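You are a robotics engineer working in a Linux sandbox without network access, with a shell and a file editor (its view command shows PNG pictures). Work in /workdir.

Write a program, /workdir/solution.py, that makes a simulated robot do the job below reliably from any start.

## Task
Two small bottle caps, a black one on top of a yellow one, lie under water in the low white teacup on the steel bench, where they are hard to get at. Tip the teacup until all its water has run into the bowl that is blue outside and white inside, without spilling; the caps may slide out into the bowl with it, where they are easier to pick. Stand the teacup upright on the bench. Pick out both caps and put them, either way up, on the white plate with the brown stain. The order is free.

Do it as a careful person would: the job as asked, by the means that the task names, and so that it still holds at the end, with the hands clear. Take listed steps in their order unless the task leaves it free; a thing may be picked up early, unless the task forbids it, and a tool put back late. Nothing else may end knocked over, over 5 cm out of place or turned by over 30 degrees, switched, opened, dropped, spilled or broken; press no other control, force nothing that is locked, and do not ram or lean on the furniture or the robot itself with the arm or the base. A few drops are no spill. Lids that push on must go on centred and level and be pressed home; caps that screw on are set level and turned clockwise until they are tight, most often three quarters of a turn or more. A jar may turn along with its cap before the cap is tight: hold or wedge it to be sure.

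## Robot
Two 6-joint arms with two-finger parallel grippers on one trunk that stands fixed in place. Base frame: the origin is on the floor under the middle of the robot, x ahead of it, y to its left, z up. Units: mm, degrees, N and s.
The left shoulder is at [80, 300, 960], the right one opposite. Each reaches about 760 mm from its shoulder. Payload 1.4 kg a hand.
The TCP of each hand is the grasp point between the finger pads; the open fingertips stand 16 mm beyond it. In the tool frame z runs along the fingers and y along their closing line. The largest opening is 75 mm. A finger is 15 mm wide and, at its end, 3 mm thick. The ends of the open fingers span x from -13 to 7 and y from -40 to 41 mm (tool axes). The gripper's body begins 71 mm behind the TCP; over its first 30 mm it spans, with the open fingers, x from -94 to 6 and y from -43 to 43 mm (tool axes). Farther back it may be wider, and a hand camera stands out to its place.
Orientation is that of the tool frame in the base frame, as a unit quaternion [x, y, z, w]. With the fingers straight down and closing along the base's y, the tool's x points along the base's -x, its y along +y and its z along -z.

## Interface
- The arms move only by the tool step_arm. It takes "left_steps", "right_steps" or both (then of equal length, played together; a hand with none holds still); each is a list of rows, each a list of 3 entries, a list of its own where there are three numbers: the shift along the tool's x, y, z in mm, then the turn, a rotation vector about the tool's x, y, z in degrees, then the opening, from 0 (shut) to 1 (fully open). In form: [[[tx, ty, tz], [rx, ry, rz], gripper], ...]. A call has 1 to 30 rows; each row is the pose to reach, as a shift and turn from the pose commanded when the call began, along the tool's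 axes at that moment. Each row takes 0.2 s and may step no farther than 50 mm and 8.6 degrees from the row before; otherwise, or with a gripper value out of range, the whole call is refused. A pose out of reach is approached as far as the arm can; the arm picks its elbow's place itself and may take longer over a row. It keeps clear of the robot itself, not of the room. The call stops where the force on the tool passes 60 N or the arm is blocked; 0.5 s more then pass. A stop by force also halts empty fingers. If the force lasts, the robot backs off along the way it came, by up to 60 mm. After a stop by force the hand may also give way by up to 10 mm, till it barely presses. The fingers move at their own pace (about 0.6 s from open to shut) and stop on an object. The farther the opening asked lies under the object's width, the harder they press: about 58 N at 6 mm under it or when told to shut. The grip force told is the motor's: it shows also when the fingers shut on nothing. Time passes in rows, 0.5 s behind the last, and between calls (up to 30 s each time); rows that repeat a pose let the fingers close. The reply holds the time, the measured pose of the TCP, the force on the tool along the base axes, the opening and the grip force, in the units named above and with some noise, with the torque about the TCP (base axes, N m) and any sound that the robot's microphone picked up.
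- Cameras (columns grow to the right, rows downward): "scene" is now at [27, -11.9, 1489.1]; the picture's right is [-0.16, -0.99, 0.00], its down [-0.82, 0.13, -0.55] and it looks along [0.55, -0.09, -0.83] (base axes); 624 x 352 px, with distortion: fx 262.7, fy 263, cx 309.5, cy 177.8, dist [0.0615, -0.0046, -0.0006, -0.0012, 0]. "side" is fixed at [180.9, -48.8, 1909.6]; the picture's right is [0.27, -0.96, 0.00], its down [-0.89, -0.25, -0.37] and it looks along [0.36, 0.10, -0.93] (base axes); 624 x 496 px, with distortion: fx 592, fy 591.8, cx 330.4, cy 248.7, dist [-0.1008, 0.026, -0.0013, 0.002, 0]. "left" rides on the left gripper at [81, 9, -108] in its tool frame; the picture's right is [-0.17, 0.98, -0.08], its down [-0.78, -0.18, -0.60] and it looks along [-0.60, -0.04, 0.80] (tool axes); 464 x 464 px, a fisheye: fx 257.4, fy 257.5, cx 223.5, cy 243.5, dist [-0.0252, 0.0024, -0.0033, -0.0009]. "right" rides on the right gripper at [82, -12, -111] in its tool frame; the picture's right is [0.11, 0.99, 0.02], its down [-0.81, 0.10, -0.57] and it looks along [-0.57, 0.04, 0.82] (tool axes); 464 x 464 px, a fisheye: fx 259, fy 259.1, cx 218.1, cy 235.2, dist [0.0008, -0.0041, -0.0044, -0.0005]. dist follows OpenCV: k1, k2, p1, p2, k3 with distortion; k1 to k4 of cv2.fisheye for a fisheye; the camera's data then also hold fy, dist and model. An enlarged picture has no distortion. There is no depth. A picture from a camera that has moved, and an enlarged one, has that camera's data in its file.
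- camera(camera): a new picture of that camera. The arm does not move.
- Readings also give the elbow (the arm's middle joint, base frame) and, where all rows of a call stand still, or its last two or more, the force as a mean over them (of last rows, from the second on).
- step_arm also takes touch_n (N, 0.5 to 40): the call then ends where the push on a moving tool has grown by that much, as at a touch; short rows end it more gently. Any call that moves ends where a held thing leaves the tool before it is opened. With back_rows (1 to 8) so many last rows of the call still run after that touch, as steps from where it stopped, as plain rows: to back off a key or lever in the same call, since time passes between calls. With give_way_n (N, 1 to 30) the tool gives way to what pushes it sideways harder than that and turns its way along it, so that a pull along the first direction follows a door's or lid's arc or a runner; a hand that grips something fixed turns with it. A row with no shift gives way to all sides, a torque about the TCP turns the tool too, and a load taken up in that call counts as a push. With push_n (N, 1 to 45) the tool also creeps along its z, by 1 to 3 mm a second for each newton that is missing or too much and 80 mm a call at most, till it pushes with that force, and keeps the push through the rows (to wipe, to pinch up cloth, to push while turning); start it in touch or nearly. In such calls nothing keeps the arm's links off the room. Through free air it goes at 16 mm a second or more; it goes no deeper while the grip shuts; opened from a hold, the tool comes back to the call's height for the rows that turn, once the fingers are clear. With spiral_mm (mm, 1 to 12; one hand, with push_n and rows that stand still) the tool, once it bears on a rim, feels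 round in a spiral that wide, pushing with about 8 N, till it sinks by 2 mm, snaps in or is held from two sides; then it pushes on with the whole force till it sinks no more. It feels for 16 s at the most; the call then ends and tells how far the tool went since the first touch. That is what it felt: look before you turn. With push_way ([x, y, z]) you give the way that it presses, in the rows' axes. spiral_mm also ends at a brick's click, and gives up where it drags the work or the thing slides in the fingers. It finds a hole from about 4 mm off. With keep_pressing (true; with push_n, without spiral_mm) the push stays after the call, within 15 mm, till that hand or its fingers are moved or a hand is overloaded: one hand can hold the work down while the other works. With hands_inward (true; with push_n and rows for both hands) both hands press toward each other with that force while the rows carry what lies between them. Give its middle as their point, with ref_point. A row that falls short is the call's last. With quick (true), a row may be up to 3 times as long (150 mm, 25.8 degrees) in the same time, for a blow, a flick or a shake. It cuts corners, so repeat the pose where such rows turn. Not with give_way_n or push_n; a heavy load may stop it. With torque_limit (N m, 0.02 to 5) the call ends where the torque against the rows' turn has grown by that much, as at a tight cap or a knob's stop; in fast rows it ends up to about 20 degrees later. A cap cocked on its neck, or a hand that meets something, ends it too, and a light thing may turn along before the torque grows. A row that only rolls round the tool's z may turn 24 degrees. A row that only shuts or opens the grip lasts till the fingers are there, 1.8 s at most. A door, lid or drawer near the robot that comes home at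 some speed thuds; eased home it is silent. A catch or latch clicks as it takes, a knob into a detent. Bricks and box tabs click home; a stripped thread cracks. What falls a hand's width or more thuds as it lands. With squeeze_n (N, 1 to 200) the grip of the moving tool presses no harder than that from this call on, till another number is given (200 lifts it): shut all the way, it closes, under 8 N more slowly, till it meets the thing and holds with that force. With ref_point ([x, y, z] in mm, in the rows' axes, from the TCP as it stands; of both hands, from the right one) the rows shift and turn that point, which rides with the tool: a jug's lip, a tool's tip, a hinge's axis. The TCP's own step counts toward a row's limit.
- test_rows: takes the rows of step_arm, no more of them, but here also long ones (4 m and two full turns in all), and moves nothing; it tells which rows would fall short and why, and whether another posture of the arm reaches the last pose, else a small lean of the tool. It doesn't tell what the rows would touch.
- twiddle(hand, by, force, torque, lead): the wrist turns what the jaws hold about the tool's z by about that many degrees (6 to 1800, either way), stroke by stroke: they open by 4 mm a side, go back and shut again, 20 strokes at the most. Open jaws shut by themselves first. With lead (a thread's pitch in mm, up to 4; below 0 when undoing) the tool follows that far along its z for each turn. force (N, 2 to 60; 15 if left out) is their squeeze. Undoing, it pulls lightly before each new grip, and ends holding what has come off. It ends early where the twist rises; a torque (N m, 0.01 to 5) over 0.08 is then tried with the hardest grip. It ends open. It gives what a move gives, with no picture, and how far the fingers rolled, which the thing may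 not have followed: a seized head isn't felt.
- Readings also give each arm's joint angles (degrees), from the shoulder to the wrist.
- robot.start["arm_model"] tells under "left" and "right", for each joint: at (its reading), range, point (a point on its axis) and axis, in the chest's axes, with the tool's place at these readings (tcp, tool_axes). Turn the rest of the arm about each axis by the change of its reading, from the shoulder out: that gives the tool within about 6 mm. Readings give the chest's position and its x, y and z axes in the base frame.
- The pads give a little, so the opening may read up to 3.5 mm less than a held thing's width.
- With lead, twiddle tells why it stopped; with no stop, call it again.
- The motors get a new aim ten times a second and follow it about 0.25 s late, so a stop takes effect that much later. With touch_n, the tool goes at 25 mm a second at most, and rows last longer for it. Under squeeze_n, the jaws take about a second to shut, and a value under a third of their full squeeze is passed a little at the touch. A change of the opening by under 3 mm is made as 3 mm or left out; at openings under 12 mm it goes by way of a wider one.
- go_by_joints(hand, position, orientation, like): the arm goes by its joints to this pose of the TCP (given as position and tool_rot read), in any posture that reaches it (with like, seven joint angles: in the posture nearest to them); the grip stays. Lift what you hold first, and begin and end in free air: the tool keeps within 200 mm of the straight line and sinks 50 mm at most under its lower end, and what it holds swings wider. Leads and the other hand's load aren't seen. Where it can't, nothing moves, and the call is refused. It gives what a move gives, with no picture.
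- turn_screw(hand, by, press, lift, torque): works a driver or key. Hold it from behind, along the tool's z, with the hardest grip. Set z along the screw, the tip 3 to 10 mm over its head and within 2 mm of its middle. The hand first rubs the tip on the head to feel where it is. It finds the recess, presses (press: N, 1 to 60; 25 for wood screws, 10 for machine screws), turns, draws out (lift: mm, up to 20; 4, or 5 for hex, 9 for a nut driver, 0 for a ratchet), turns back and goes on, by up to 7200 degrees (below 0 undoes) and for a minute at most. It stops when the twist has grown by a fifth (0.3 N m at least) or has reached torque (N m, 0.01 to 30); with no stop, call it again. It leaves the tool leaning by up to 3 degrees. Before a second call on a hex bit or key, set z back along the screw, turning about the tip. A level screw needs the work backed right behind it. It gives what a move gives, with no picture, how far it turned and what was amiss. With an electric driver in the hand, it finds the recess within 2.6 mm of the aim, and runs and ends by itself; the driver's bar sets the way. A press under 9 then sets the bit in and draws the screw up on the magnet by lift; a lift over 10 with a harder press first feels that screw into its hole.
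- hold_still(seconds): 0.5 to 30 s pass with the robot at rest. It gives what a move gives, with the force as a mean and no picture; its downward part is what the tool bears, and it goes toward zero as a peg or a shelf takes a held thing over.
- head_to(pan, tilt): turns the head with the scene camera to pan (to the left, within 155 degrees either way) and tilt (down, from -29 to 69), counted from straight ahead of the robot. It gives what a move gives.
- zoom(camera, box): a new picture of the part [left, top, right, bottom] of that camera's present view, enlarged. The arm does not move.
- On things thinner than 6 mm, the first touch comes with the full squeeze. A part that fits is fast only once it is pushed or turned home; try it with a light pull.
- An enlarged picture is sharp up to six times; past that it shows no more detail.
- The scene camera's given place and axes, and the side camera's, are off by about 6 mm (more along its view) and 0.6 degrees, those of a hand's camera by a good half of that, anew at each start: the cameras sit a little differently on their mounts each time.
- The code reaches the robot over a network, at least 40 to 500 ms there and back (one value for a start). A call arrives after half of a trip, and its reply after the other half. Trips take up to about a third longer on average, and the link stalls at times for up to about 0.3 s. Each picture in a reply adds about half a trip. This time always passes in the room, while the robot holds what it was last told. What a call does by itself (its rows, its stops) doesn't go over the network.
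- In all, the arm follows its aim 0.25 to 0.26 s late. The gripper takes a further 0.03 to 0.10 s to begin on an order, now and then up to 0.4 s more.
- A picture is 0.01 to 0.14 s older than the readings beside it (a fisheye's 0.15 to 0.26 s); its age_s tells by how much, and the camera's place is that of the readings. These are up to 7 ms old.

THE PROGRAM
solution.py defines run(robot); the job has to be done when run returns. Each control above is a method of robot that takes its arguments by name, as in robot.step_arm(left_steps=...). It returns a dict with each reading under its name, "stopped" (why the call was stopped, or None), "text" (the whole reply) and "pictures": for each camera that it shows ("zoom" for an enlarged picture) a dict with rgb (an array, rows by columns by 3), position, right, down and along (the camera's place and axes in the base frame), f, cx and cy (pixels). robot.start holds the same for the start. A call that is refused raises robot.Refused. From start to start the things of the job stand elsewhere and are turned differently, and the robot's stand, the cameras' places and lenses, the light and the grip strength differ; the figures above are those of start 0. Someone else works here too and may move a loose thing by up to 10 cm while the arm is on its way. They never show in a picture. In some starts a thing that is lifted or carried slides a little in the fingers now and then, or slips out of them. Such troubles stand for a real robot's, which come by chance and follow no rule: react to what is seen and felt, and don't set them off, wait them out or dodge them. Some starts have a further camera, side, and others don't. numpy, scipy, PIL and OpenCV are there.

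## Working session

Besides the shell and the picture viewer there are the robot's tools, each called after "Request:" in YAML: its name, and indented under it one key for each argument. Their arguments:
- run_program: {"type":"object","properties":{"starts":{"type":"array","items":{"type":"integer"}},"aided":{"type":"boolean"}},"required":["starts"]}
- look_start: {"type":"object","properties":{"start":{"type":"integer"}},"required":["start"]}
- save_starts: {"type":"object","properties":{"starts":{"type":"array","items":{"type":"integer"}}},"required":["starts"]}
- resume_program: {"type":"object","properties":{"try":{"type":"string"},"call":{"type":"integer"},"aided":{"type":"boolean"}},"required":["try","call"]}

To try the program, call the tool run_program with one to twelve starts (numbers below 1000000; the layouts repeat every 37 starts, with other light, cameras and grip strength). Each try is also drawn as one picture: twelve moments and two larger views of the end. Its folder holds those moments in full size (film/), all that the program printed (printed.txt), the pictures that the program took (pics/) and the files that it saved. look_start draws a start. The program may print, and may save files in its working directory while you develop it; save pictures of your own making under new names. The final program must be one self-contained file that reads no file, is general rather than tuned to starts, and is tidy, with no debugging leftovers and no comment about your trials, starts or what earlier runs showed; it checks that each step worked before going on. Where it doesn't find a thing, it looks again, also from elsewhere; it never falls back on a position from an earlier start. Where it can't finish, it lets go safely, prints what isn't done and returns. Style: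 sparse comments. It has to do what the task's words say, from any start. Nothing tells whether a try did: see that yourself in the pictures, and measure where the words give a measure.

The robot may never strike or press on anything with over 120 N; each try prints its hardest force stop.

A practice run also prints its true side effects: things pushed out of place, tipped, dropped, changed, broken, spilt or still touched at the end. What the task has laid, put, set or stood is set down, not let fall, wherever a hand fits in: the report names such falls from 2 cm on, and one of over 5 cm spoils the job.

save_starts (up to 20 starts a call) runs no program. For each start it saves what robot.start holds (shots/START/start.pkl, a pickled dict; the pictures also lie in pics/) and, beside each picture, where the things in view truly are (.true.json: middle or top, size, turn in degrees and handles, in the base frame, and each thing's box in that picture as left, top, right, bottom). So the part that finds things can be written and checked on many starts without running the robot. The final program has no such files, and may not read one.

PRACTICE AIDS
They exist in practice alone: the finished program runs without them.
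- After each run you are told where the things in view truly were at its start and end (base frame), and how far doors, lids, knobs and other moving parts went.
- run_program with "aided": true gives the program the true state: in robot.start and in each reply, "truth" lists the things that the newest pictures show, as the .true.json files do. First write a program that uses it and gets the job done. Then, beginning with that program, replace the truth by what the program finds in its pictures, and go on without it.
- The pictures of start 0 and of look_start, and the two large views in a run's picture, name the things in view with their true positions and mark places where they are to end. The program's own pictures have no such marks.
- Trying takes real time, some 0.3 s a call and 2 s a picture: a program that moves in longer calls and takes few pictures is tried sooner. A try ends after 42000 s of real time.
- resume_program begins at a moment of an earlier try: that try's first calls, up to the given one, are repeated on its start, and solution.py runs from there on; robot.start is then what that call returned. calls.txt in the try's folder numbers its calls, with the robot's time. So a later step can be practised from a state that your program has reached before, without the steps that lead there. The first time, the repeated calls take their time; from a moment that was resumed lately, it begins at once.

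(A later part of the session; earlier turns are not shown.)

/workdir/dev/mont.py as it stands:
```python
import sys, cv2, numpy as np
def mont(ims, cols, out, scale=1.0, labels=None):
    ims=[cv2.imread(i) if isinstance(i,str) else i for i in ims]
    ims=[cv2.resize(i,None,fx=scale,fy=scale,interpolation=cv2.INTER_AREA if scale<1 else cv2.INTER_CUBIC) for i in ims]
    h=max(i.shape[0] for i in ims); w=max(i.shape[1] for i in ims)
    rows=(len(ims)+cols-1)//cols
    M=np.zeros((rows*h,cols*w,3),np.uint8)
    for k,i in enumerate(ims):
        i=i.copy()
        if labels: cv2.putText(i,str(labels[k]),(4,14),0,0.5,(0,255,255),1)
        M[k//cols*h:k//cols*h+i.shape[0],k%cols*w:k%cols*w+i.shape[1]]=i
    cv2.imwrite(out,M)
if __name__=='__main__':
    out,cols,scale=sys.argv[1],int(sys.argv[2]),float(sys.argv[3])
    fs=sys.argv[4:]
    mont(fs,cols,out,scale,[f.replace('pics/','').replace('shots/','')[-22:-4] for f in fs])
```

View /tmp/m.png

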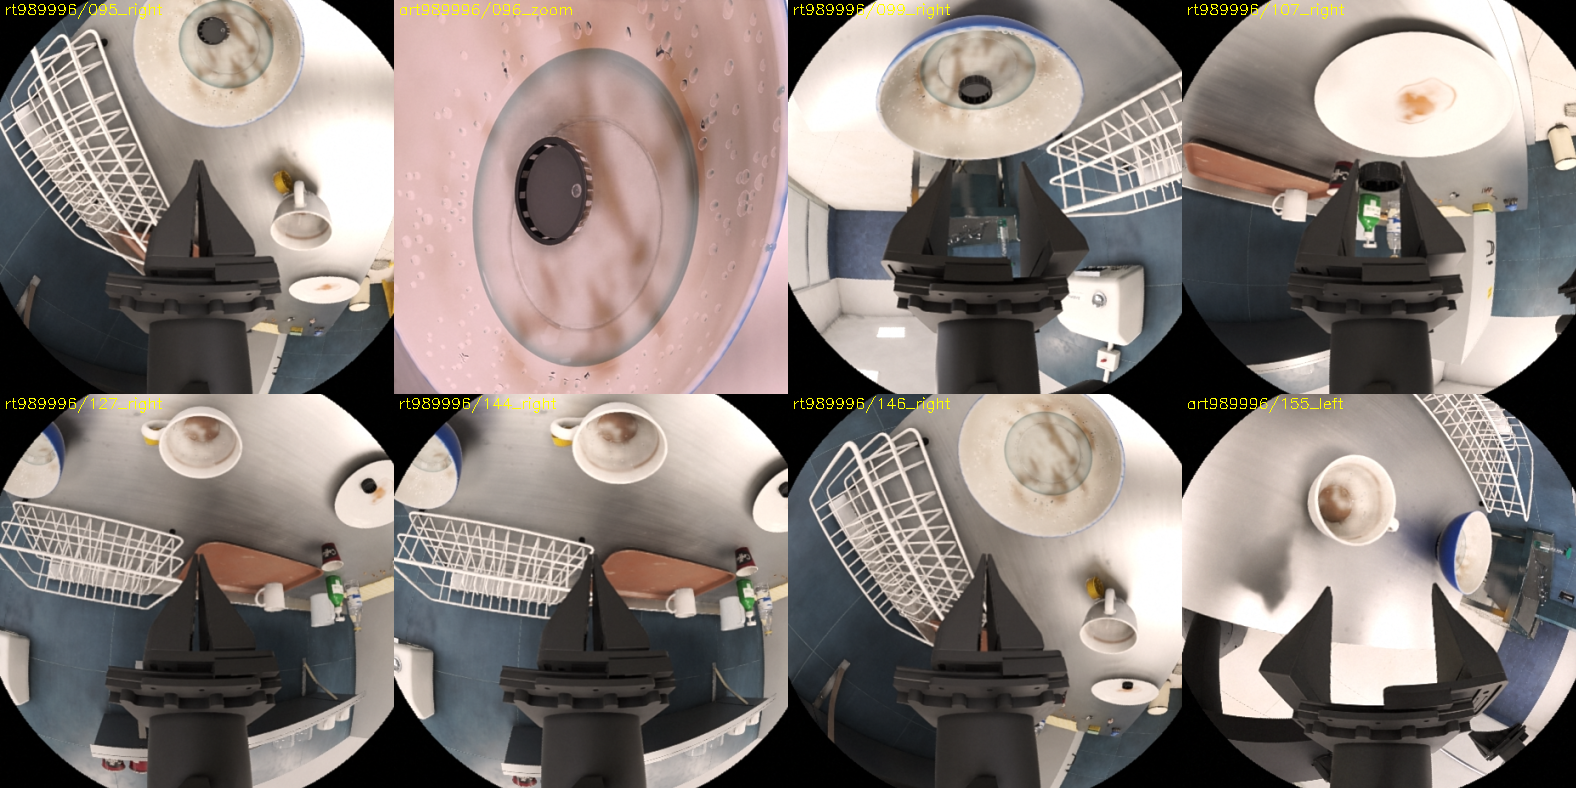

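```bash
cd /workdir && R=runs/037_start989996/pics; python3 dev/mont.py /tmp/m.png 4 0.85 $R/059_zoom.png $R/062_right.png $R/071_right.png $R/073_right.png $R/122_zoom.png $R/128_zoom.png $R/133_zoom.png $R/093_zoom.png; sed -n 1,400p dev/p2_vis.py
```

```text
# ---------------------------------------------------------------- pictures

class View:
    def __init__(self, picture):
        self.rgb = np.ascontiguousarray(picture['rgb'])
        self.h, self.w = self.rgb.shape[:2]
        self.p = np.array(picture['position'], float)
        self.R = np.array([picture['right'], picture['down'], picture['along']], float).T
        self.f = np.array([picture['f'], picture.get('fy', picture['f'])], float)
        self.c = np.array([picture['cx'], picture['cy']], float)
        self.k = picture.get('dist')
        self.fisheye = self.k is not None and picture.get('model') == 'fisheye'
        self.soft = cv2.GaussianBlur(self.rgb.astype(np.float32), (0, 0), 0.9)
        self.hidden = np.zeros((self.h, self.w), np.uint8)
        if self.fisheye:
            y, x = np.mgrid[:self.h, :self.w]
            self.hidden[np.hypot(x - self.c[0], y - self.c[1]) > 1.03 * self.f[0]] = 1

    def project(self, P):
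        X, k = (np.asarray(P, float) - self.p) @ self.R, self.k
        if self.fisheye:
            r = np.maximum(np.hypot(X[..., 0], X[..., 1]), 1e-9)
            t = np.arctan2(r, X[..., 2])
            t2 = np.minimum(t * t, 2.0)
            u = X[..., :2] * (t * (1 + t2 * (k[0] + t2 * (k[1] + t2 * (k[2] + t2 * k[3])))) / r)[..., None]
        else:
            u = X[..., :2] / np.maximum(X[..., 2:], 1.0)
            if k is not None:
                x, y = u[..., 0], u[..., 1]
                r2 = np.minimum(x * x + y * y, 4.0)
                g = 1 + r2 * (k[0] + r2 * (k[1] + r2 * k[4]))
                u = np.stack([x * g + 2 * k[2] * x * y + k[3] * (r2 + 2 * x * x),
                              y * g + 2 * k[3] * x * y + k[2] * (r2 + 2 * y * y)], -1)
        return np.clip(u * self.f + self.c, -9000, 9000)

    def scale(self, P):
        """Pixels to a millimetre at P."""
        d = np.asarray(P) - self.p
        return self.f[0] / (np.linalg.norm(d) if self.fisheye else max(d @ self.R[:, 2], 1.0))

    def hide(self, P, grow=0.025):
        """Marks the convex body with corners P as blocking the view."""
        P = (P[:, None] + P[None]).reshape(-1, 3) / 2
        P = P[(P - self.p) @ self.R[:, 2] > 5]
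        if len(P) > 2:
            hull = cv2.convexHull(self.project(P).astype(np.int32))
            cv2.fillConvexPoly(self.hidden, hull, 1)
            cv2.polylines(self.hidden, [hull], True, 1, int(2 * grow * self.f[0]) + 1)

    def visible(self, px):
        x, y = px[..., 0], px[..., 1]
        inside = (x > 2) & (y > 2) & (x < self.w - 3) & (y < self.h - 3)
        return inside & (self.hidden[np.clip(y, 0, self.h - 1).astype(int), np.clip(x, 0, self.w - 1).astype(int)] == 0)

    def colours(self, P):
        px = self.project(P).reshape(1, -1, 2)
        return sample(self.soft, px)[0][self.visible(px)[0]]


def sample(image, px):
    px = px.astype(np.float32)
    return cv2.remap(image, px[..., 0], px[..., 1], cv2.INTER_LINEAR, borderMode=cv2.BORDER_REPLICATE)


def finger_shift(view, p, R, gap):
    """How well the fingers' outline is seen, and how far it lies off its place in the tool's axes."""
    edge = ([(4, 3.3 + 0.17 * d, 16 - d, 0, 1, 0) for d in range(3, 24, 3)]
            + [(-3 - 1.1 * d, 0.05 * d, 16 - d, 0, -1, 0) for d in range(4, 32, 4)]
            + [(4, y, 16, 0.85, 0, 0.5) for y in (1, 1.6, 2.3)])
    edge = np.array(edge) + [0, gap / 2, 0, 0, 0, 0]
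    P, N = np.split(np.concatenate([edge, edge * [1, -1, 1, 1, -1, 1]]), 2, 1)
    grey, F, best = np.log(view.soft.mean(2) + 25), align(UP, R.T @ (p - view.p)), np.zeros(3)
    for step in (1, 0.25):
        s = np.arange(-8, 9) * step
        shifts = best + grid(s, s, 2 * s) @ F.T
        outside, inside = (sample(grey, view.project(p + (shifts[:, None] + P + k * N) @ R.T)) for k in (0.6, -0.6))
        fits = np.tanh((outside - inside) / 0.3).mean(1)
        best = shifts[fits.argmax()]
    return fits.max(), best


def outline(vessel, eye):
    """Edge points, their normals and the sign of their contrast (0: either), seen from `eye`, in the rim's frame."""
    out = ring(72)
    core = out * vessel.rim - UP * vessel.lip
    N = unit(np.cross(np.cross(UP, out), eye - core))
    near = out @ eye > vessel.rim
    if eye[2] < 0.08 * np.linalg.norm(eye):
        upper = near if eye[2] < 0 else ~near
        N = N * np.sign(N[:, 2:])
        parts = [((core + N * vessel.lip)[upper], N[upper], 0)]
    else:
        near &= vessel.name == 'teacup'
        parts = [(core + N * vessel.lip, N, -1 * near), ((core - N * vessel.lip)[near], N[near], 1)]
    if vessel.name != 'plate':
        h = np.linspace(9, vessel.height - 3, 120)
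        r, slope, z = vessel.wall(h), vessel.wall(h, 1), h - vessel.height
        c = (r + slope * (eye[2] - z)) / max(np.hypot(*eye[:2]), 1e-6)
        ok = np.flatnonzero(np.cumprod(np.abs(c[::-1]) < 1)[::-1])
        for side in (-1, 1) if len(ok) > 1 else ():
            o = heading(azimuth(eye) + side * np.degrees(np.arccos(c[ok])))
            P = o * r[ok, None] + UP * z[ok, None]
            run = np.r_[0, np.cumsum(np.linalg.norm(np.diff(P, axis=0), axis=1))]
            pick = np.unique(np.searchsorted(run, np.arange(0, run[-1], vessel.rim / 14)))
            parts.append((P[pick], unit(o - UP * slope[ok, None])[pick], 0))
    return (np.concatenate([p for p, _, _ in parts]), np.concatenate([n for _, n, _ in parts]),
            np.concatenate([np.full(len(p), s) for p, _, s in parts]))


def nearest_edges(view, px, normals, sign, reach):
    """Offset and contrast of the strongest edge along each normal."""
    s = np.arange(-reach - 1, reach + 1.01, 0.5)
    v = np.log(sample(view.soft, px[:, None] + normals[:, None] * s[:, None]) + 25)
    d, s = v[:, 4:] - v[:, :-4], s[2:-2]
    g = np.where(sign[:, None] == 0, np.sqrt((d * d).mean(-1)), np.maximum(d.mean(-1) * sign[:, None], 0))
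    k = (g * (1 - 0.5 * (s / reach) ** 2)).argmax(1)
    return s[k], g[np.arange(len(k)), k] * view.visible(px) * (np.abs(s[k]) < reach)


def fit_vessel(view, vessel, top, axis, tilt):
    """Draws the outline onto the picture's edges; gives the share of it that is borne out, the rim's middle and the axis."""
    B, leant, share = align(UP, axis), np.zeros(2), 0.0
    for mm in (5, 3, 2, 1.5, 1.5):
        P, N, sign = outline(vessel, (view.p - top) @ B)
        px, scale = view.project(top + P @ B.T), view.scale(top)
        n = unit(view.project(top + (P + N) @ B.T) - px)
        reach = int(np.clip(round(mm * scale), 2, 40))
        offset, contrast = nearest_edges(view, px, n, sign, reach)
        weight = np.sqrt(np.clip(contrast / 0.05, 0, 1))

        def misfit(x):
            moved = view.project(top + x[:3] + P @ (B @ spin([x[3], x[4], 0])).T)
            return np.r_[weight * (((moved - px) * n).sum(1) - offset), (leant + x[3:]) / tilt, x[:3] / 100]

        x = least_squares(misfit, np.zeros(5), loss='soft_l1', f_scale=max(0.5, reach / 6), max_nfev=12).x
        top, B, leant = top + x[:3], B @ spin([x[3], x[4], 0]), leant + x[3:]
        good = (contrast > 0.025) & (np.abs(offset) <= max(1.0, 0.7 * scale))
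        share = good.sum() / max(view.visible(px).sum(), 0.55 * len(px))
    return share, top, B[:, 2]


def rim_scores(view, radius, tops, blur, axis):
    """How well a circle about each of `tops` follows edges."""
    sigma = float(np.clip(blur * view.scale(tops.mean(0)), 1, 12))
    grey = np.log(cv2.GaussianBlur(view.rgb[..., :2].mean(2, dtype=np.float32), (0, 0), sigma) + 25)
    slope = np.dstack([cv2.Sobel(grey, -1, 1, 0), cv2.Sobel(grey, -1, 0, 1)]) * (sigma / 3.2)
    slope /= np.linalg.norm(slope, axis=2, keepdims=True) + 0.06
    circle, scores = ring(40) @ align(UP, axis).T * radius, []
    for part in np.array_split(tops, 1 + len(tops) // 8000):
        px = view.project(part[:, None] + circle)
        t = unit(np.roll(px, 1, 1) - np.roll(px, -1, 1))
        g, seen = sample(slope, px), view.visible(px)
        s = np.abs(g[..., 0] * t[..., 1] - g[..., 1] * t[..., 0]) - np.abs((g * t).sum(-1))
        scores.append((s * seen).sum(1) / np.maximum(seen.sum(1), 26))
    return np.concatenate(scores)


def find_near(view, vessel, top, axis, span, tilt):
    """The best fit within `span` of a guess, across the line of sight."""
    F = align(UP, top - view.p)
    steps = np.arange(-span, span + 1, 3.0)
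    tops = top + grid(steps, steps, np.linspace(-0.07, 0.07, 5) * np.linalg.norm(top - view.p)) @ F.T
    fits = []
    for lean in (-4, 0, 4) if tilt > 2 else (0,):
        a = turn(np.cross(F[:, 2], axis), lean) @ axis
        fits.append(fit_vessel(view, vessel, tops[rim_scores(view, vessel.rim + vessel.lip, tops, 1.5, a).argmax()], a, tilt))
    return max(fits, key=lambda fit: fit[0])


def peaks(places, scores, count, spacing):
    scores, found = scores.copy(), []
    for _ in range(count):
        k = scores.argmax()
        found.append((scores[k], places[k]))
        scores[flat_distance(places, places[k]) < spacing] = -9
    return found


def warmth(colours):
    """Red against blue."""
    return np.log((colours[..., 0] + 15) / (colours[..., 2] + 15))


def looks_right(view, vessel, top):
    """Checks the colours that tell the three vessels from other round things."""
    white = view.colours(top + np.concatenate([ring(36) * vessel.rim * k for k in (0.8, 0.88, 0.95)]))
    if len(white) < 20:
        return False
    white = np.percentile(white, 70, axis=0)
    if white.mean() < 0.8 * np.median(view.soft.mean(2)):
        return False
    if vessel.name == 'plate':
        stain = view.colours(top + grid(np.arange(-36, 37, 3), np.arange(-36, 37, 3), [-11]))
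        return len(stain) < 400 or np.percentile(warmth(stain), 97) > warmth(white) + 0.15
    toward = heading(azimuth(view.p - top) + np.arange(-60, 61, 5))
    wall = view.colours(top + np.concatenate([toward * vessel.wall(vessel.height - d) - UP * d for d in (2, 8, 14, 20)]))
    if len(wall) < 10:
        return True
    blue = np.percentile(warmth(wall), 30) < warmth(white) - 0.3
    return blue == (vessel.name == 'bowl')


def handle_azimuth(view, cup):
    angles = np.arange(0, 360, 3.0)
    out = heading(angles)[:, None]
    middle = cup.top + out * HANDLE[:, :1] + UP * HANDLE[:, 1:]
    across = np.cross(UP, out) * 11
    grey = np.log(view.soft.mean(2) + 25)
    mid, left, right = (sample(grey, view.project(middle + k * across)) for k in (0, 1, -1))
    body = cv2.convexHull(view.project(cup.top + cup_points(cup, 0)[:64]).astype(np.float32))
    clear = np.array([[cv2.pointPolygonTest(body, (float(x), float(y)), True) < -3 * view.scale(cup.top) for x, y in row]
                      for row in view.project(middle)])
    ridge = np.maximum(np.minimum(mid - left, mid - right), 0.5 * np.minimum(left - mid, right - mid))
    score = (np.maximum(ridge, 0) * clear).sum(1)
    return angles[(score + np.roll(score, 1) + np.roll(score, -1)).argmax()]


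def cap_tones(view, P, vessel):
    """How black and how yellow the level grid of points P looks against its surroundings; over 1 counts as a cap."""
    px = view.project(P)
    seen = view.visible(px)
    if vessel is not None:
        at_rim = P + (view.p - P) * (vessel.top[2] - P[0, 0, 2]) / (view.p[2] - P[0, 0, 2])
        seen &= flat_distance(at_rim, vessel.top) < vessel.rim - 3
    colour, plain = np.log(sample(view.soft, px) + 8), seen
    for _ in range(3):
        mean = cv2.GaussianBlur(np.dstack([colour * plain[..., None], plain]).astype(np.float32), (0, 0), 20)
        r, g, b = np.moveaxis(colour - mean[..., :3] / np.maximum(mean[..., 3:], 1e-6), -1, 0)
        plain = seen & (g > -0.25) & (g - b < 0.2)
    return {'black': np.maximum(r, b) / -0.48 * (seen & (np.abs(r - b) < 0.35)),
            'yellow': (g - b) / 0.39 * (seen & (r - g < 0.35 * (g - b)))}


def solid(mask):
    """The mask with its holes filled and its thin parts gone."""
    mask = cv2.morphologyEx(mask.astype(np.uint8), cv2.MORPH_CLOSE, np.ones((3, 3)))
    cv2.drawContours(mask, cv2.findContours(mask, cv2.RETR_EXTERNAL, cv2.CHAIN_APPROX_SIMPLE)[0], -1, 1, -1)
    return cv2.morphologyEx(mask, cv2.MORPH_OPEN, cv2.getStructuringElement(cv2.MORPH_ELLIPSE, (5, 5)))


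def find_caps(view, middle, span, vessel=None):
    """The caps within `span` of a point and at its height, in a vessel or on the bench; the most complete first."""
    steps = np.arange(-span, span + 1)
    P = middle + grid(steps, steps, [0]).reshape(len(steps), -1, 3)
    tones, caps = cap_tones(view, P, vessel), []
    either = solid(tones['black'] > 1) | solid(tones['yellow'] > 1)
    count, groups = cv2.connectedComponents(cv2.dilate(either, np.ones((3, 3))))
    for colour, other in (COLOURS, COLOURS[::-1]):
        # The stricter levels shed the shadows that lie beside a cap in a vessel.
        levels = [np.argwhere(solid(tones[colour] > level)) for level in ((1,) if vessel is None else (1, 1.12, 1.25, 1.4))]
        for group in range(1, count):
            blobs = [cells[groups[tuple(cells.T)] == group].astype(np.int32) for cells in levels]
            radius = 0
            for blob in (blob for blob in blobs if len(blob) >= 130):
                (i, j), radius = cv2.minEnclosingCircle(blob)
                place = middle + [i - span, j - span, 0]
                stretch = CAP_HEIGHT * flat_distance(place, view.p) / (view.p[2] - place[2])
                if radius < CAP_RADIUS + stretch / 4 + 1.5:
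                    break
            if 11 < radius < CAP_RADIUS + stretch / 2 + 5:
                blob = blobs[0][np.linalg.norm(blobs[0] - (i, j), axis=1) < radius]
                hull = cv2.fillConvexPoly(np.zeros(groups.shape, np.uint8), cv2.convexHull(blob), 1).T > 0
                fullness = len(blob) / (CAP_RADIUS * (np.pi * CAP_RADIUS + 1.5 * stretch))
                caps.append(Cap(colour, place, fullness, (tones[other][hull] > 1).mean(), vessel))
    return sorted(caps, key=lambda cap: -cap.fullness)


def water_tint(view, cup):
    """The strength of the blue-green line that water draws on the teacup's far wall."""
    away = heading(azimuth(cup.top - view.p) + np.arange(-60, 61, 5))
    tints = []
    for height in np.arange(14, cup.height - 1):
        wall = view.colours(cup.top + away * np.interp(height, *cup.inside[::-1]) + UP * (height - cup.height))
        tints.append(-np.median(warmth(wall)) if len(wall) else np.nan)
    return np.nanmax(tints) - np.nanmax(tints[-8:])
```

View /tmp/m.png

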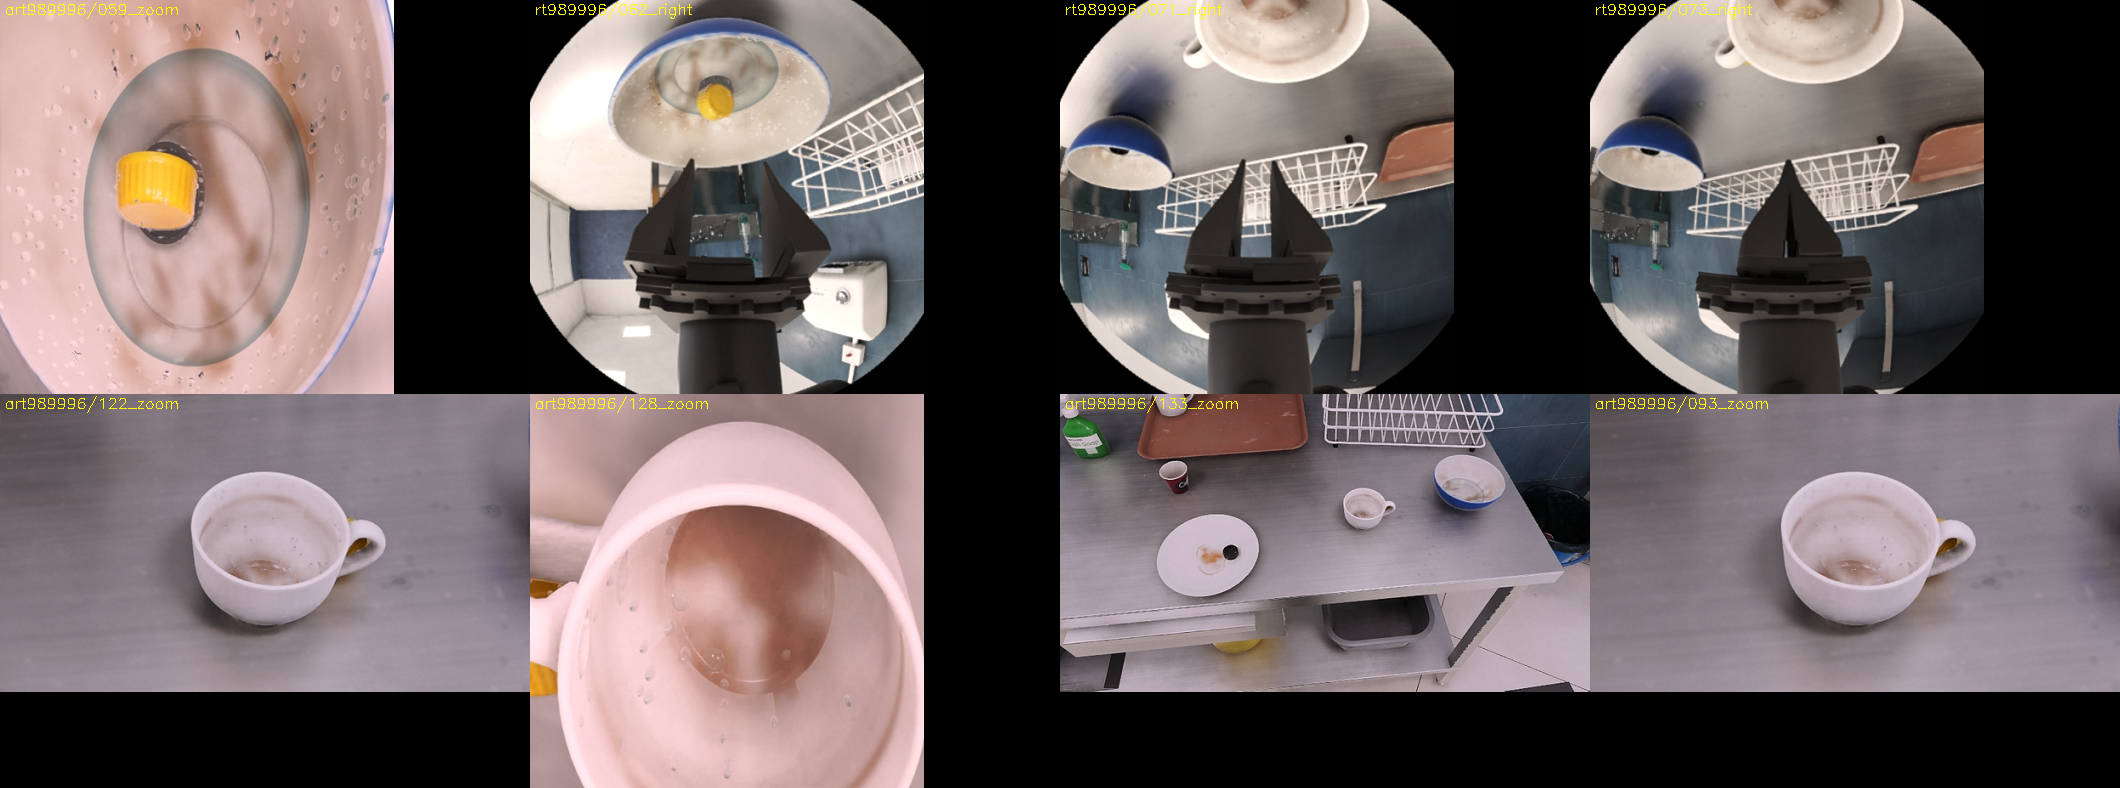

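```bash
cd /workdir; mkdir -p dev/bak6 && cp dev/p*.py solution.py dev/bak6/; cat dev/p5*.py; cat dev/resume_head.py dev/exp_drop.py dev/build.sh
```

```text
    # ------------------------------------------------------------ the teacup

    def rim_pinch(self, az, side, lean):
        """The pose that pinches the teacup's wall, on its left (side 1) or right as seen along the heading `az`."""
        cup, B = self.cup, align(UP, self.cup.axis)
        R = B @ turn(heading(az), -7 * side) @ tool(az, lean)
        tip = cup.top + B @ (heading(az + 90 * side) * (cup.rim - 3) + heading(az) * 8 - UP * 25.5)
        return tip - R @ TIP, R

    def hover_at_cup(self):
        """Chooses where to pinch the teacup and goes to above that place."""
        arm, cup, options = self.arm, self.cup, []
        for side, off, lean in grid([1, -1], np.arange(-60, 61, 5), [52, 46, 40]):
            az = arm.azimuth(cup.top) + off
            p, R = self.rim_pinch(az, side, lean)
            free = min(arm.margin(p + cup.axis * h, R) for h in (0, 100))
            if free > 5 and apart(az + 90 * side, self.handle) > 65 and self.overlap(p + arm.shape(32) @ R.T, 12, cup) < 0:
                over_handle = max(0, 55 - apart(az - 50 * side, self.handle))
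                options.append((abs(off - 5 * side) + 3 * (52 - lean) + 2 * over_handle + 30 * (side < 0), (az, side, lean)))
        if not options:
            raise Trouble('the teacup cannot be reached')
        self.grasp = min(options)[1]
        p, R = self.rim_pinch(*self.grasp)
        arm.opening = 32
        return self.travel(p + cup.axis * 70, R)

    def take_cup(self, play):
        """Pinches the teacup's wall and lifts it a little; false if it slides by more than `play`."""
        arm, cup = self.arm, self.cup
        self.approach(cup, self.hover_at_cup)
        p, R = self.rim_pinch(*self.grasp)
        if arm.lower(p, R, cup.axis * 34):
            arm.grip(0, 5)
        if not 5.4 - 0.25 * play < arm.gap < 11:
            self.release(26, cup.axis * 65)
            return False
        rim = arm.R.T @ (cup.top - arm.p)
        rim[1] = (cup.top - p) @ R[:, 1]
        self.held, arm.load = (rim, arm.R.T @ align(UP, cup.axis)), rim - 35 * cup.axis @ arm.R
        cup.top, cup.axis, self.firm_gap = cup.top - cup.axis * [70, 70, 0], UP, arm.gap
        return arm.move(*self.cup_pose(cup.top + UP * 20, np.eye(3)), 3) and self.slid() < play

    def slid(self):
        """About how far the teacup has slid: the flat fingers close farther on its curved wall near the rim."""
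        return np.interp(self.firm_gap - self.arm.gap, [1, 3.4], [0, 12])

    def held_points(self):
        return self.held[0] + cup_points(self.cup, self.handle) @ self.held[1].T

    def cup_pose(self, top, B):
        """The tool's pose that has the held teacup's rim at `top` and its axes at B."""
        R = B @ self.held[1].T
        return top - R @ self.held[0], R

    def pour_poses(self, lip, toward, tilts):
        """Poses with the rim's point at azimuth `lip` low over the bowl, facing the headings `toward`, at these tilts."""
        B = turn(UP, toward - lip) @ turn(heading(lip + 90), tilts)
        p, R = self.cup_pose(self.bowl.top - heading(toward) * 10 - B @ heading(lip) * self.cup.rim, B)
        rise = np.maximum(self.overlap(placed(np.r_[self.arm.shape(6), self.held_points()], p, R), 18), 0)
        return p + UP * rise[:, None], R, rise

    def plan_pour(self, steepest):
        """Chooses the point of the rim to pour over, and its heading at each tilt."""
        tilts, turns = np.arange(0, steepest + 1, 5.0), np.arange(-270, 271, 6.0)
        cells = grid(tilts, turns[:60])
        ends = grid(np.arange(len(turns)), np.arange(-15, 16)).astype(int)
        ends = ends[(ends.sum(1) >= 0) & (ends.sum(1) < len(turns))]
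        best = (np.inf,)
        for lip in self.grasp[0] - self.grasp[1] * np.arange(25, 96, 7):
            p, R, rise = self.pour_poses(lip, cells[:, 1], cells[:, 0])
            free, rise = self.arm.margin(p, R).reshape(len(tilts), 60), rise.reshape(len(tilts), 60)
            for n in range(21, len(tilts) + 1):
                way = ends[:, :1] + ends[:, 1:] * np.linspace(0, 1, n)
                cell = (np.arange(n), np.rint(way).astype(int) % 60)
                least = free[cell].min(1)
                cost = (-2 * tilts[n - 1] + 0.7 * rise[cell][:, -1] + 0.3 * rise[cell][:, 8:].mean(1)
                        + 0.5 * np.abs(ends[:, 1]) + 0.4 * max(0, 50 - apart(lip, self.handle))
                        + np.where(least > 3, -np.minimum(least, 8), np.inf))
                k = cost.argmin()
                if cost[k] < best[0]:
                    best = (cost[k], lip, turns[0] + 6 * way[k], tilts[:n])
        if len(best) == 1:
            raise Trouble('the teacup cannot be tipped over the bowl')
        dbg('plan', np.array(self.grasp), best[1], best[2][[0, -1]], best[3][-1])  #DBG
        return best[1:]

    def carry_cup(self, p, R):
        """Takes the upright teacup to a pose, as low as the way allows and turning it about the vertical only."""
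        arm = self.arm
        s = np.linspace(0, 1, 24)[:, None]
        line, turned = arm.p + (p - arm.p) * s, spin(rotvec(R @ arm.R.T) * s) @ arm.R
        clear = line[:, 2] + self.overlap(placed(np.r_[arm.shape(6), self.held_points()], line, turned), 22)
        line[:, 2] = (clear - 1.2 * flat_distance(line[:, None], line)).max(1)
        return arm.follow(list(zip(line, turned)) + [(p, R)], 13, 4)

    def pour(self, steepest, play):
        """Tips the held teacup over the bowl and rights it again; false if it wasn't tipped all the way."""
        arm, bowl = self.arm, self.bowl
        for _ in range(3):
            plan, planned = self.plan_pour(steepest), bowl.top
            p, R, _ = self.pour_poses(*plan)
            if not self.carry_cup(p[0] + UP * 4, R[0]) or self.slid() > play or not self.sight(bowl):
                return False
            if flat_distance(bowl.top, planned) < 16:
                break
        way = list(zip(*self.pour_poses(*plan)[:2]))
        for done in range(0, len(way), 5):
            tipped = arm.follow(way[done:done + 5], 8, 2.5)
            if not tipped:
                break
        else:
            done = len(way) - 1
            arm.wait(12)
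        if arm.follow([(p + UP * 6, R) for p, R in way[done::-1]], 18):
            self.sight(bowl)
            self.spot(self.plate, *next(self.head_views()))
        return tipped

    def free_place(self):
        """The pose that stands the held teacup as near its old place as the bowl and the plate now allow."""
        arm, cup = self.arm, self.cup
        tops = cup.top + grid(np.arange(-48, 49, 8), np.arange(-96, 97, 8), [0])
        p, R = self.cup_pose(tops, np.eye(3))
        outside = tops[:, None] + cup_points(cup, self.handle)
        room = np.min([flat_distance(outside, v.top).min(1) - v.radius for v in (self.bowl, self.plate)], axis=0)
        cost = (flat_distance(tops, cup.top) + 6 * np.maximum(18 - room, 0) + 999 * (arm.margin(p, R) < 3)
                + 6 * np.maximum(self.overlap(p[:, None] + arm.shape(26) @ R.T, 10), 0))
        return p[cost.argmin()], R

    def stand_cup(self):
        arm = self.arm
        p, R = self.free_place()
        for _ in range(3):
            if arm.gap < 1.5 or self.carry_cup(p + UP * 24, R):
                break
        if arm.gap > 1.5:
            p = p + UP * self.slid()
            arm.move(p + UP * 7, R, 4)
            arm.load = None
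            arm.move(p - UP * 2, R, 2, touching=True)
        self.held = arm.load = None
        self.release(26, UP * 65)

    def release(self, opening, away):
        """Opens the fingers and takes them straight away."""
        arm = self.arm
        arm.grip(max(opening, arm.opening), 5)
        arm.follow([arm.raised(arm.p + away * k, arm.R, 0) for k in (0.5, 1)], 10, 4)

    def empty_cup(self, steepest):
        cup = self.cup
        for play in (2.2, 2.2, 2.2, 6, 6, 10, 10):
            tipped = self.take_cup(play) and self.pour(steepest, play)
            if self.held is not None:
                self.stand_cup()
            self.survey_all()
            dbg('water', float(water_tint(cup.view, cup)))  #DBG
            if tipped and cup.upright() and not water_tint(cup.view, cup) > 0.035:
                return
        raise Trouble('the teacup could not be emptied')


class _R:
    def __init__(s, r):
        s.r = r; s.start = dict(r.start); dbg('has model', 'arm_model' in s.start); s.start.setdefault('arm_model', {'left': {'at': [-0.04, 7.76, 0.0, 118.15, 53.7, 90.43, -0.32], 'range': [[-148.0, 173.0], [-88.0, 118.0], [0.0, 0.0], [2.0, 175.0], [-88.0, 88.0], [2.0, 178.0], [-118.0, 118.0]], 'point': [[60.0, 300.0, -40.9], [80.0, 300.0, 0.0], [80.0, 300.0, 0.0], [115.6, 300.0, 261.6], [349.3, 300.2, 166.5], [389.3, 300.2, 92.8], [350.0, 300.5, 57.2]], 'axis': [[0.0, 0.0, -1.0], [-0.0007, 1.0, 0.0], [0.0, 0.0, 0.0], [-0.0007, 1.0, 0.0], [-0.0007, 1.0, 0.0], [1.0, 0.0007, 0.0068], [-0.0068, -0.0075, 0.9999]], 'slides': [False, False, False, False, False, False, False], 'tcp': [306.9, 301.7, -74.1], 'tool_axes': [[-1.0, 0.0048, -0.0068], [0.0048, 1.0, 0.0075], [0.0068, 0.0075, -0.9999]]}, 'right': {'at': [0.22, 26.64, 0.0, 93.33, 59.78, 89.29, -0.18], 'range': [[-148.0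, 173.0], [-88.0, 118.0], [0.0, 0.0], [2.0, 175.0], [-88.0, 88.0], [2.0, 178.0], [-118.0, 118.0]], 'point': [[60.0, -300.0, -40.9], [80.0, -299.9, 0.0], [80.0, -299.9, 0.0], [198.4, -299.5, 236.0], [440.6, -298.5, 165.5], [480.4, -298.4, 91.7], [441.1, -298.1, 56.2]], 'axis': [[0.0, 0.0, 1.0], [-0.0038, 1.0, 0.0], [0.0, 0.0, 0.0], [-0.0038, 1.0, 0.0], [-0.0038, 1.0, 0.0], [-1.0, -0.0038, -0.0043], [0.0043, 0.0124, -0.9999]], 'slides': [False, False, False, False, False, False, False], 'tcp': [397.6, -296.8, -74.9], 'tool_axes': [[-1.0, -0.007, -0.0043], [-0.0071, 0.9999, 0.0124], [0.0043, 0.0124, -0.9999]]}})
        s.start['pictures'] = {c: r.camera(camera=c)['pictures'][c] for c in ('left', 'right')}
    def __getattr__(s, k): return getattr(s.r, k)

_run = run
class _Drop:
    def __init__(s, r):
        s.r = r; s.left = 2; s.rng = np.random.default_rng(int(abs(r.start['right_position'][0] * 10))); s.gap = 75; s.cool = 0
    def __getattr__(s, k): return getattr(s.r, k)
    def step_arm(s, **kw):
        rows = kw.get('right_steps')
        if rows and s.left and 20 < s.gap < 34 and rows[0][2] == 0 and np.hypot(*rows[-1][0][:2]) > 200:
            s.cool += 1
            if s.cool % 2:
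                s.left -= 1
                k = int(len(rows) * s.rng.uniform(0.3, 0.7))
                rows = [list(r) for r in rows]
                for r in rows[k:k + 3]: r[2] = 0.7
                kw['right_steps'] = rows
                dbg('INJECT drop at row', k, 'of', len(rows))
        reply = s.r.step_arm(**kw); s.gap = reply['right_finger_gap']
        return reply
def run(robot):
    _run(_Drop(robot))
#!/bin/bash
cd /workdir/dev
if [ "$1" = final ]; then cat p[0-9]_*.py | grep -v '#DBG' > ../solution.py; else cat p[0-9]_*.py dbg.py $1 > ../solution.py; fi
python3 -m py_compile ../solution.py; rm -rf ../__pycache__
```

```bash
cd /workdir && cat dev/p3_arm.py; sed -n 1,400p dev/p1_geom.py
```

```text
# ---------------------------------------------------------------- arms

class Kinematics:
    """Forward and closed-form inverse kinematics from the robot's arm model."""

    def __init__(self, model, chest):
        used = [j for j, axis in enumerate(model['axis']) if any(axis)]
        self.at, self.range, self.axes = (np.array(model[k], float)[used] for k in ('at', 'range', 'axis'))
        self.points = P = np.array(model['point'], float)[used] + chest
        self.tcp = np.array(model['tcp']) + chest
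        self.R = spin(rotvec(np.array(model['tool_axes'], float).T))
        A = self.axes
        wrist = P[5] + A[5] * ((P[4] - P[5]) @ A[5])
        self.wrist = self.R.T @ (wrist - self.tcp)
        self.hub = np.array([P[0, 0], P[0, 1], P[1, 2]])
        self.lengths = np.linalg.norm(np.diff([self.hub, P[1], P[2], P[3], wrist], axis=0), axis=1)
        self.sign = np.sign([A[0, 2], 1, 1, 1, A[4] @ np.cross(wrist - P[3], A[1]), A[5] @ self.R[:, 2]])
        self.zero = np.zeros(6)
        self.zero = self.at - self.joints(self.tcp, self.R)

    def joints(self, p, R):
        l0, l1, l2, l3 = self.lengths
        w = p + R @ self.wrist - self.hub
        a1 = np.arctan2(w[..., 1], w[..., 0])
        out = heading(np.degrees(a1))
        x, y, z = np.moveaxis(np.einsum('...i,...ij->...j', np.cross(UP, out), R), -1, 0)
        pitch = np.arctan2(-R[..., 2, 2], (R[..., :, 2] * out).sum(-1))
        r = (w * out).sum(-1) - l0 - l3 * np.cos(pitch)
        h = -w[..., 2] - l3 * np.sin(pitch)
        c = (r * r + h * h - l1 * l1 - l2 * l2) / (2 * l1 * l2)
        a3 = np.arccos(np.clip(c, -1, 1)) - np.maximum(c - 1, 0)
        a2 = np.arctan2(h, r) - np.arctan2(l2 * np.sin(a3), l1 + l2 * np.cos(a3))
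        q = np.stack([a1, a2, a3, pitch - a2 - a3, np.arcsin(np.clip(z, -1, 1)), np.arctan2(x, y)], -1)
        return self.zero + self.sign * np.degrees(q)

    def pose(self, q):
        p, R = self.tcp, self.R
        for j in range(5, -1, -1):
            M = turn(self.axes[j], q[..., j] - self.at[j])
            p, R = self.points[j] + (M @ (p - self.points[j])[..., None])[..., 0], M @ R
        return p, R


def spaced(poses, speed, spin_rate):
    """Rows along a chain of poses, easing in and out, at no more than these mm and degrees a row."""
    P = np.array([p for p, _ in poses])
    turns = np.array([rotvec(b @ a.T) for (_, a), (_, b) in zip(poses, poses[1:])])
    cost = np.maximum(np.linalg.norm(np.diff(P, axis=0), axis=1) / speed, np.linalg.norm(turns, axis=1) / spin_rate)
    run = np.r_[0, np.cumsum(cost + 1e-6)]
    n = int(np.ceil(run[-1])) + 2
    pace = np.minimum(np.minimum(np.arange(1, n + 1), np.arange(n, 0, -1)), 3)
    rows = []
    for s in np.interp(np.cumsum(pace) / pace.sum() * run[-1], run, np.arange(len(run))):
        i = min(int(s), len(turns) - 1)
        rows.append((P[i] + (P[i + 1] - P[i]) * (s - i), spin(turns[i] * (s - i)) @ poses[i][1]))
    return rows


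# Degrees by which each joint usually trails its command, falling and rising.
LAG = np.array([[-0.25, -0.65, -0.55, -0.35, -0.25, -0.22], [0.15, 0.65, 0.4, 0.3, 0.2, 0.22]])


class Arm:
    """An arm whose poses are corrected for the joints' offsets and whose commands run ahead of their friction."""

    def __init__(self, robot, side):
        self.robot, self.side = robot, side
        self.kin = Kinematics(robot.start['arm_model'][side], np.array(robot.start['chest position'], float))
        self.offsets, self.origin, self.sightings = np.zeros(6), np.zeros(3), []
        self.mount, self.mount_fit = np.zeros(3), 0.45
        self.lag = LAG.copy()
        self.load = None
        self.read(robot.start)
        self.sent = self.reading
        self.opening = float(np.clip(self.gap, 0, 75))
        self.camera = self.R.T @ (robot.start['pictures'][side]['position'] - self.p)
        self.view(robot.start['pictures'][side])

    def read(self, reply):
        self.reading = (np.array(reply[self.side + '_position'], float),
                        Rotation.from_quat(reply[self.side + '_tool_rot']).as_matrix())
        self.q = self.kin.joints(*self.reading)
        self.p, self.R = self.pose(self.q)
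        self.gap = reply[self.side + '_finger_gap']

    def pose(self, q):
        p, R = self.kin.pose(q + self.offsets)
        return p + self.origin, R

    def joints(self, p, R):
        return self.kin.joints(p - self.origin, R) - self.offsets

    def margin(self, p, R):
        """Degrees left to the nearest joint end; a nearly straight elbow or wrist counts as an end."""
        q, (low, high) = self.joints(p, R), self.kin.range.T
        return np.minimum(q - low - [0, 0, 24, 0, 9, 0], high - q - [0, 0, 0, 0, 9, 0]).min(-1)

    def azimuth(self, p):
        return azimuth(p - self.kin.hub)

    def shape(self, gap):
        return np.concatenate([finger_points(gap, -1), finger_points(gap, 1), body_points(self.camera)])

    def has_crept(self, picture):
        p, R = self.reading
        return np.linalg.norm(p + R @ self.camera - picture['position']) > 0.9

    def view(self, picture):
        """A picture of this hand's camera, set at its corrected place, with the gripper masked."""
        view, (p, R) = View(picture), self.reading
        view.p, view.R = self.p + self.R @ R.T @ (view.p - p), self.R @ R.T @ view.R
        if view.fisheye and self.gap > 60 and self.mount_fit < 0.8:
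            fit, shift = finger_shift(view, self.p, self.R, self.gap)
            dbg('mount', self.side, float(fit), shift)  #DBG
            if fit > self.mount_fit:
                self.mount, self.mount_fit = -shift, fit
        view.p = view.p + self.R @ self.mount
        for part in (finger_points(self.gap, -1), finger_points(self.gap, 1), grid([-96, 9], [-52, 52], [-60, -82]),
                     grid([-74, -14], [-28, 28], [-82, -150])):
            view.hide(self.p + part @ self.R.T)
        return view

    def calibrate(self, top, axis, surveyed):
        """Fits the joints' offsets so that the vessels seen stand upright at their surveyed places; corrects `top`."""
        self.sightings.append((self.q, self.R.T @ (top - self.p), self.R.T @ axis, surveyed))
        q, tops, axes, places = map(np.array, zip(*self.sightings))
        slant = np.clip(5 * np.linalg.norm(np.cross(unit(tops - self.camera), axes), axis=1, keepdims=True) - 1.5, 0, 1)

        def misfit(x):
            p, R = self.kin.pose(q + x[:6])
            off = p + x[6:] + (R @ tops[..., None])[..., 0] - places
            tilt = np.degrees((R @ axes[..., None])[:, :2, 0]) * slant
            return np.r_[off.ravel() / 3.5, tilt.ravel() / 1.2, x / [1.2, 1.2, 1.2, 2, 2.5, 2.5, 8, 8, 8]]

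        x = least_squares(misfit, np.r_[self.offsets, self.origin], loss='soft_l1', f_scale=1.5).x
        self.offsets, self.origin = x[:6], x[6:]
        self.p, self.R = self.pose(self.q)
        dbg('     cal', x, 'res', self.p + self.R @ tops[-1] - surveyed, np.degrees(self.R @ axes[-1])[:2])  #DBG
        return self.p + self.R @ tops[-1]

    def sag(self, q):
        """What each joint needs in addition to bear the teacup, whose middle is at `load` in the tool's axes."""
        if self.load is None:
            return 0
        p, R = self.kin.pose(q + np.eye(7, 6))
        z = (p + R @ self.load)[:, 2]
        return (z[:6] - z[6]) * [0, 0.075, 0.085, 0.55, 0.65, 0.65]

    def play(self, commands, **options):
        """Sends commanded poses as one call; false if the arm was stopped or fell short."""
        p0, R0 = self.sent
        rows = [[(R0.T @ (p - p0)).tolist(), rotvec(R0.T @ R).tolist(), self.opening / 75] for p, R in commands]
        reply = self.robot.step_arm(**{self.side + '_steps': rows}, **options)
        self.read(reply)
        self.last = reply  #DBG
        whole = not reply['stopped'] and 'out of reach' not in reply['text']
        self.sent = commands[-1] if whole else self.reading
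        return whole

    def follow(self, poses, speed=30, spin_rate=6, touching=False):
        """Moves through the poses; unless they end in touch with something, learns how far each joint lags."""
        rows = spaced([(self.p, self.R)] + list(poses), speed, spin_rate)
        lead, goal, each = self.kin.joints(*self.sent) - self.q - self.sag(self.q), self.q, np.arange(6)
        rising, moved, commands = np.zeros(6, int), np.zeros(6, bool), []
        for row in rows + rows[-1:]:
            q = self.joints(*row)
            going = np.abs(q - goal) > 0.08
            rising, goal, moved = np.where(going, q > goal, rising), np.where(going, q, goal), moved | going
            lead = lead + moved * np.clip(self.lag[rising, each] - lead, -0.6, 0.6)
            commands.append(self.kin.pose(q + lead + self.sag(q)))
        whole = all(self.play(commands[i:i + 30]) for i in range(0, len(commands), 30))
        if whole and not touching:
            self.lag[rising, each] += 0.6 * moved * (q - self.q)
            self.lag = np.clip(self.lag, LAG - 0.5, LAG + 0.5)
        dbg_move(self, *rows[-1])  #DBG
        dbg_joints(self, rising, moved, touching)  #DBG
        return whole

    def move(self, p, R, speed=12, touching=False):
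        return self.follow([(p, R)], speed, 4, touching)

    def lower(self, p, R, above, touching=False, slack=8):
        """Comes down on a pose with a halt at the offset `above`; false if the hand doesn't get within `slack` of it."""
        for _ in range(2):
            if not self.move(p + above, R, 9) or not self.move(p, R, 5, touching):
                break
            if (self.p - p)[2] < slack:
                if flat_distance(self.p, p) > 3 or not -5 < (self.p - p)[2] < 3:
                    self.move(p, R, 3, touching)
                return np.linalg.norm(self.p - p) < slack + 1
        return False

    def raised(self, p, R, z):
        """The pose lifted to height z, leant outward as far as the wrist needs."""
        out = heading(self.azimuth(p))
        back, lean = grid([0, 15, 30, 55, 90], [0, 4, 8, 12, 16, 20, 25, -8, -16]).T
        p, R = np.r_[p[:2], max(p[2], z)] - out * back[:, None], turn(np.cross(out, UP), lean) @ R
        k = np.minimum(self.margin(p, R), 3).argmax()
        return p[k], R[k]

    def arc(self, start, end):
        """Poses on the way that the joints take when they all turn evenly."""
        a, b = self.joints(*start), self.joints(*end)
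        return list(zip(*self.pose(np.linspace(a, b, 3 + int(np.abs(a - b).max() / 4))[1:-1]))) + [end]

    def wait(self, rows, **options):
        return self.play([self.sent] * rows, **options)

    def grip(self, opening, rows=4, squeeze=200):
        self.opening = float(min(opening, 75))
        self.wait(rows, squeeze_n=squeeze)
        dbg_move(self, self.p, self.R)  #DBG


"""Empty the teacup into the bowl, stand it back on the bench and lay both bottle caps on the plate."""
from collections import namedtuple

import cv2
import numpy as np
from scipy.interpolate import PchipInterpolator
from scipy.optimize import least_squares
from scipy.spatial.transform import Rotation

UP = np.array([0., 0., 1.])


class Trouble(Exception):
    """A step could not be done."""


# ---------------------------------------------------------------- geometry

def unit(v):
    v = np.asarray(v, float)
    return v / np.maximum(np.linalg.norm(v, axis=-1, keepdims=True), 1e-12)


def spin(vector):
    return Rotation.from_rotvec(vector, degrees=True).as_matrix()


def turn(axis, degrees):
    return spin(unit(axis) * np.asarray(degrees, float)[..., None])


def rotvec(R):
    return Rotation.from_matrix(R).as_rotvec(degrees=True)


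def heading(degrees):
    a = np.radians(degrees)
    return np.stack([np.cos(a), np.sin(a), np.zeros_like(a)], -1)


def ring(n):
    return heading(np.arange(n) * 360 / n)


def azimuth(v):
    return np.degrees(np.arctan2(v[1], v[0]))


def apart(a, b):
    return np.abs((a - b + 180) % 360 - 180)


def angle(a, b):
    return np.degrees(np.arccos(np.clip(unit(a) @ unit(b), -1, 1)))


def flat_distance(a, b):
    return np.linalg.norm((a - b)[..., :2], axis=-1)


def align(a, b):
    """The shortest turn that takes direction a to direction b."""
    return turn(np.cross(a, b) + [1e-9, 0, 0], angle(a, b))


def tool(az, lean):
    """Fingers down, leant by `lean` toward the heading `az`, the camera behind them."""
    return turn(UP, az) @ turn([0, 1, 0], -lean) @ np.diag([-1., 1., -1.])


def placed(points, p, R):
    """Points of the tool at each of a row of poses."""
    return p[:, None] + points @ R.transpose(0, 2, 1)


def grid(*axes):
    return np.stack(np.meshgrid(*axes, indexing='ij'), -1).reshape(-1, len(axes)).astype(float)


FINGER = [(4, 16), (-3, 16), (6, 5), (7, -10), (7, -25), (7, -40), (7, -52),
          (-14, 6), (-27, -6), (-40, -17), (-52, -27), (-72, -36), (-90, -40), (-90, -52)]
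TIP, PAD = np.array([4., 0., 16.]), np.array([-1., 0., 10.5])


def finger_points(gap, side):
    return np.array([(x, side * (gap / 2 + k * (3 + 0.37 * (16 - z))), z) for x, z in FINGER for k in (0, 1)])


def body_points(camera):
    plate = grid([-94, -69, -44, -19, 6], [-45, -22, 0, 22, 45], [-55, -80])
    barrel = [ring(8) * r + [-44, 0, z] for r, z in ((31, -105), (31, -130), (42, -166), (42, -200))]
    stalk = np.linspace([-15, 0, -125], camera, 5)
    return np.concatenate([plate, *barrel, stalk, camera + grid([-16, 16], [-14, 14], [-20, 10])])


# ---------------------------------------------------------------- things

class Vessel:
    """A round vessel: outer wall as (height, radius), inner face as (radius, height), and where its rim was last seen."""

    def __init__(self, name, wall, inside, rim, lip):
        self.name, self.rim, self.lip = name, rim, lip
        self.height, self.radius = wall[-1]
        self.wall = PchipInterpolator(*np.array(wall, float).T)
        self.inside = np.array(inside, float).T
        self.top = self.surveyed = self.view = None
        self.axis = UP

    def set_surveyed(self, view, top, axis, bench):
        self.top = self.surveyed = view.p + (top - view.p) * (bench + self.height - view.p[2]) / (top - view.p)[2]
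        self.view, self.axis = view, axis

    def upright(self):
        return self.axis[2] == 1

    def level(self, P):
        """The height of the inner face under each point."""
        return self.top[2] - self.height + np.interp(flat_distance(P, self.top), *self.inside)

    def overlap(self, P, margin):
        """How far each point has to rise to pass `margin` clear of the vessel."""
        r = np.arange(0, self.radius + 0.5, 0.5)
        rho = np.arange(0, self.radius + margin + 2, 0.5)
        d2 = margin ** 2 - (rho[:, None] - r) ** 2
        roof = np.where(d2 >= 0, np.interp(r, *self.inside) + np.sqrt(np.abs(d2)), -999).max(1)
        roof += self.top[2] - self.height + self.radius * np.hypot(*self.axis[:2])
        return np.interp(flat_distance(P, self.top), rho, roof) - P[..., 2]


def teacup():
    return Vessel('teacup', [(0, 24), (4, 24.5), (12, 30.3), (20, 36), (28, 39.5), (36, 41), (46, 42.2), (62, 43)],
                  [(0, 12), (16, 14), (28, 19), (36, 28), (39, 40), (40.4, 62), (43, 62)], 41.7, 1.3)


def blue_bowl():
    return Vessel('bowl', [(0, 36.5), (6, 37.5), (12, 46), (22, 56.3), (35, 64.8), (50, 70.8), (68, 74.5)],
                  [(0, 9), (32, 10), (42, 15), (52, 23), (61, 35), (68, 50), (72, 68), (74.5, 68)], 72.8, 0.6)


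def white_plate():
    return Vessel('plate', [(0, 58), (20, 99.3)], [(0, 6), (58, 6.5), (99.3, 20)], 98.3, 1.0)


HANDLE = np.array([(50, -7), (57, -7), (63, -12), (66, -20), (63, -29), (55, -36)], float)


def cup_points(cup, handle):
    """The teacup's outside, from the middle of its rim."""
    wall = [ring(16) * cup.wall(h) + UP * (h - cup.height) for h in (0, 20, 36, cup.height)]
    loop = [heading(handle + a) * (HANDLE[:, :1] + 3) + UP * HANDLE[:, 1:] for a in (-8, 8)]
    return np.concatenate(wall + loop)


CAP_RADIUS, CAP_HEIGHT = 15.5, 12.5
# Under these openings the fingers hold no cap, or one that stands on its edge.
EMPTY_GAP, EDGE_GAP = 7, 20
COLOURS = ('black', 'yellow')
Cap = namedtuple('Cap', 'colour place fullness covered vessel')
```

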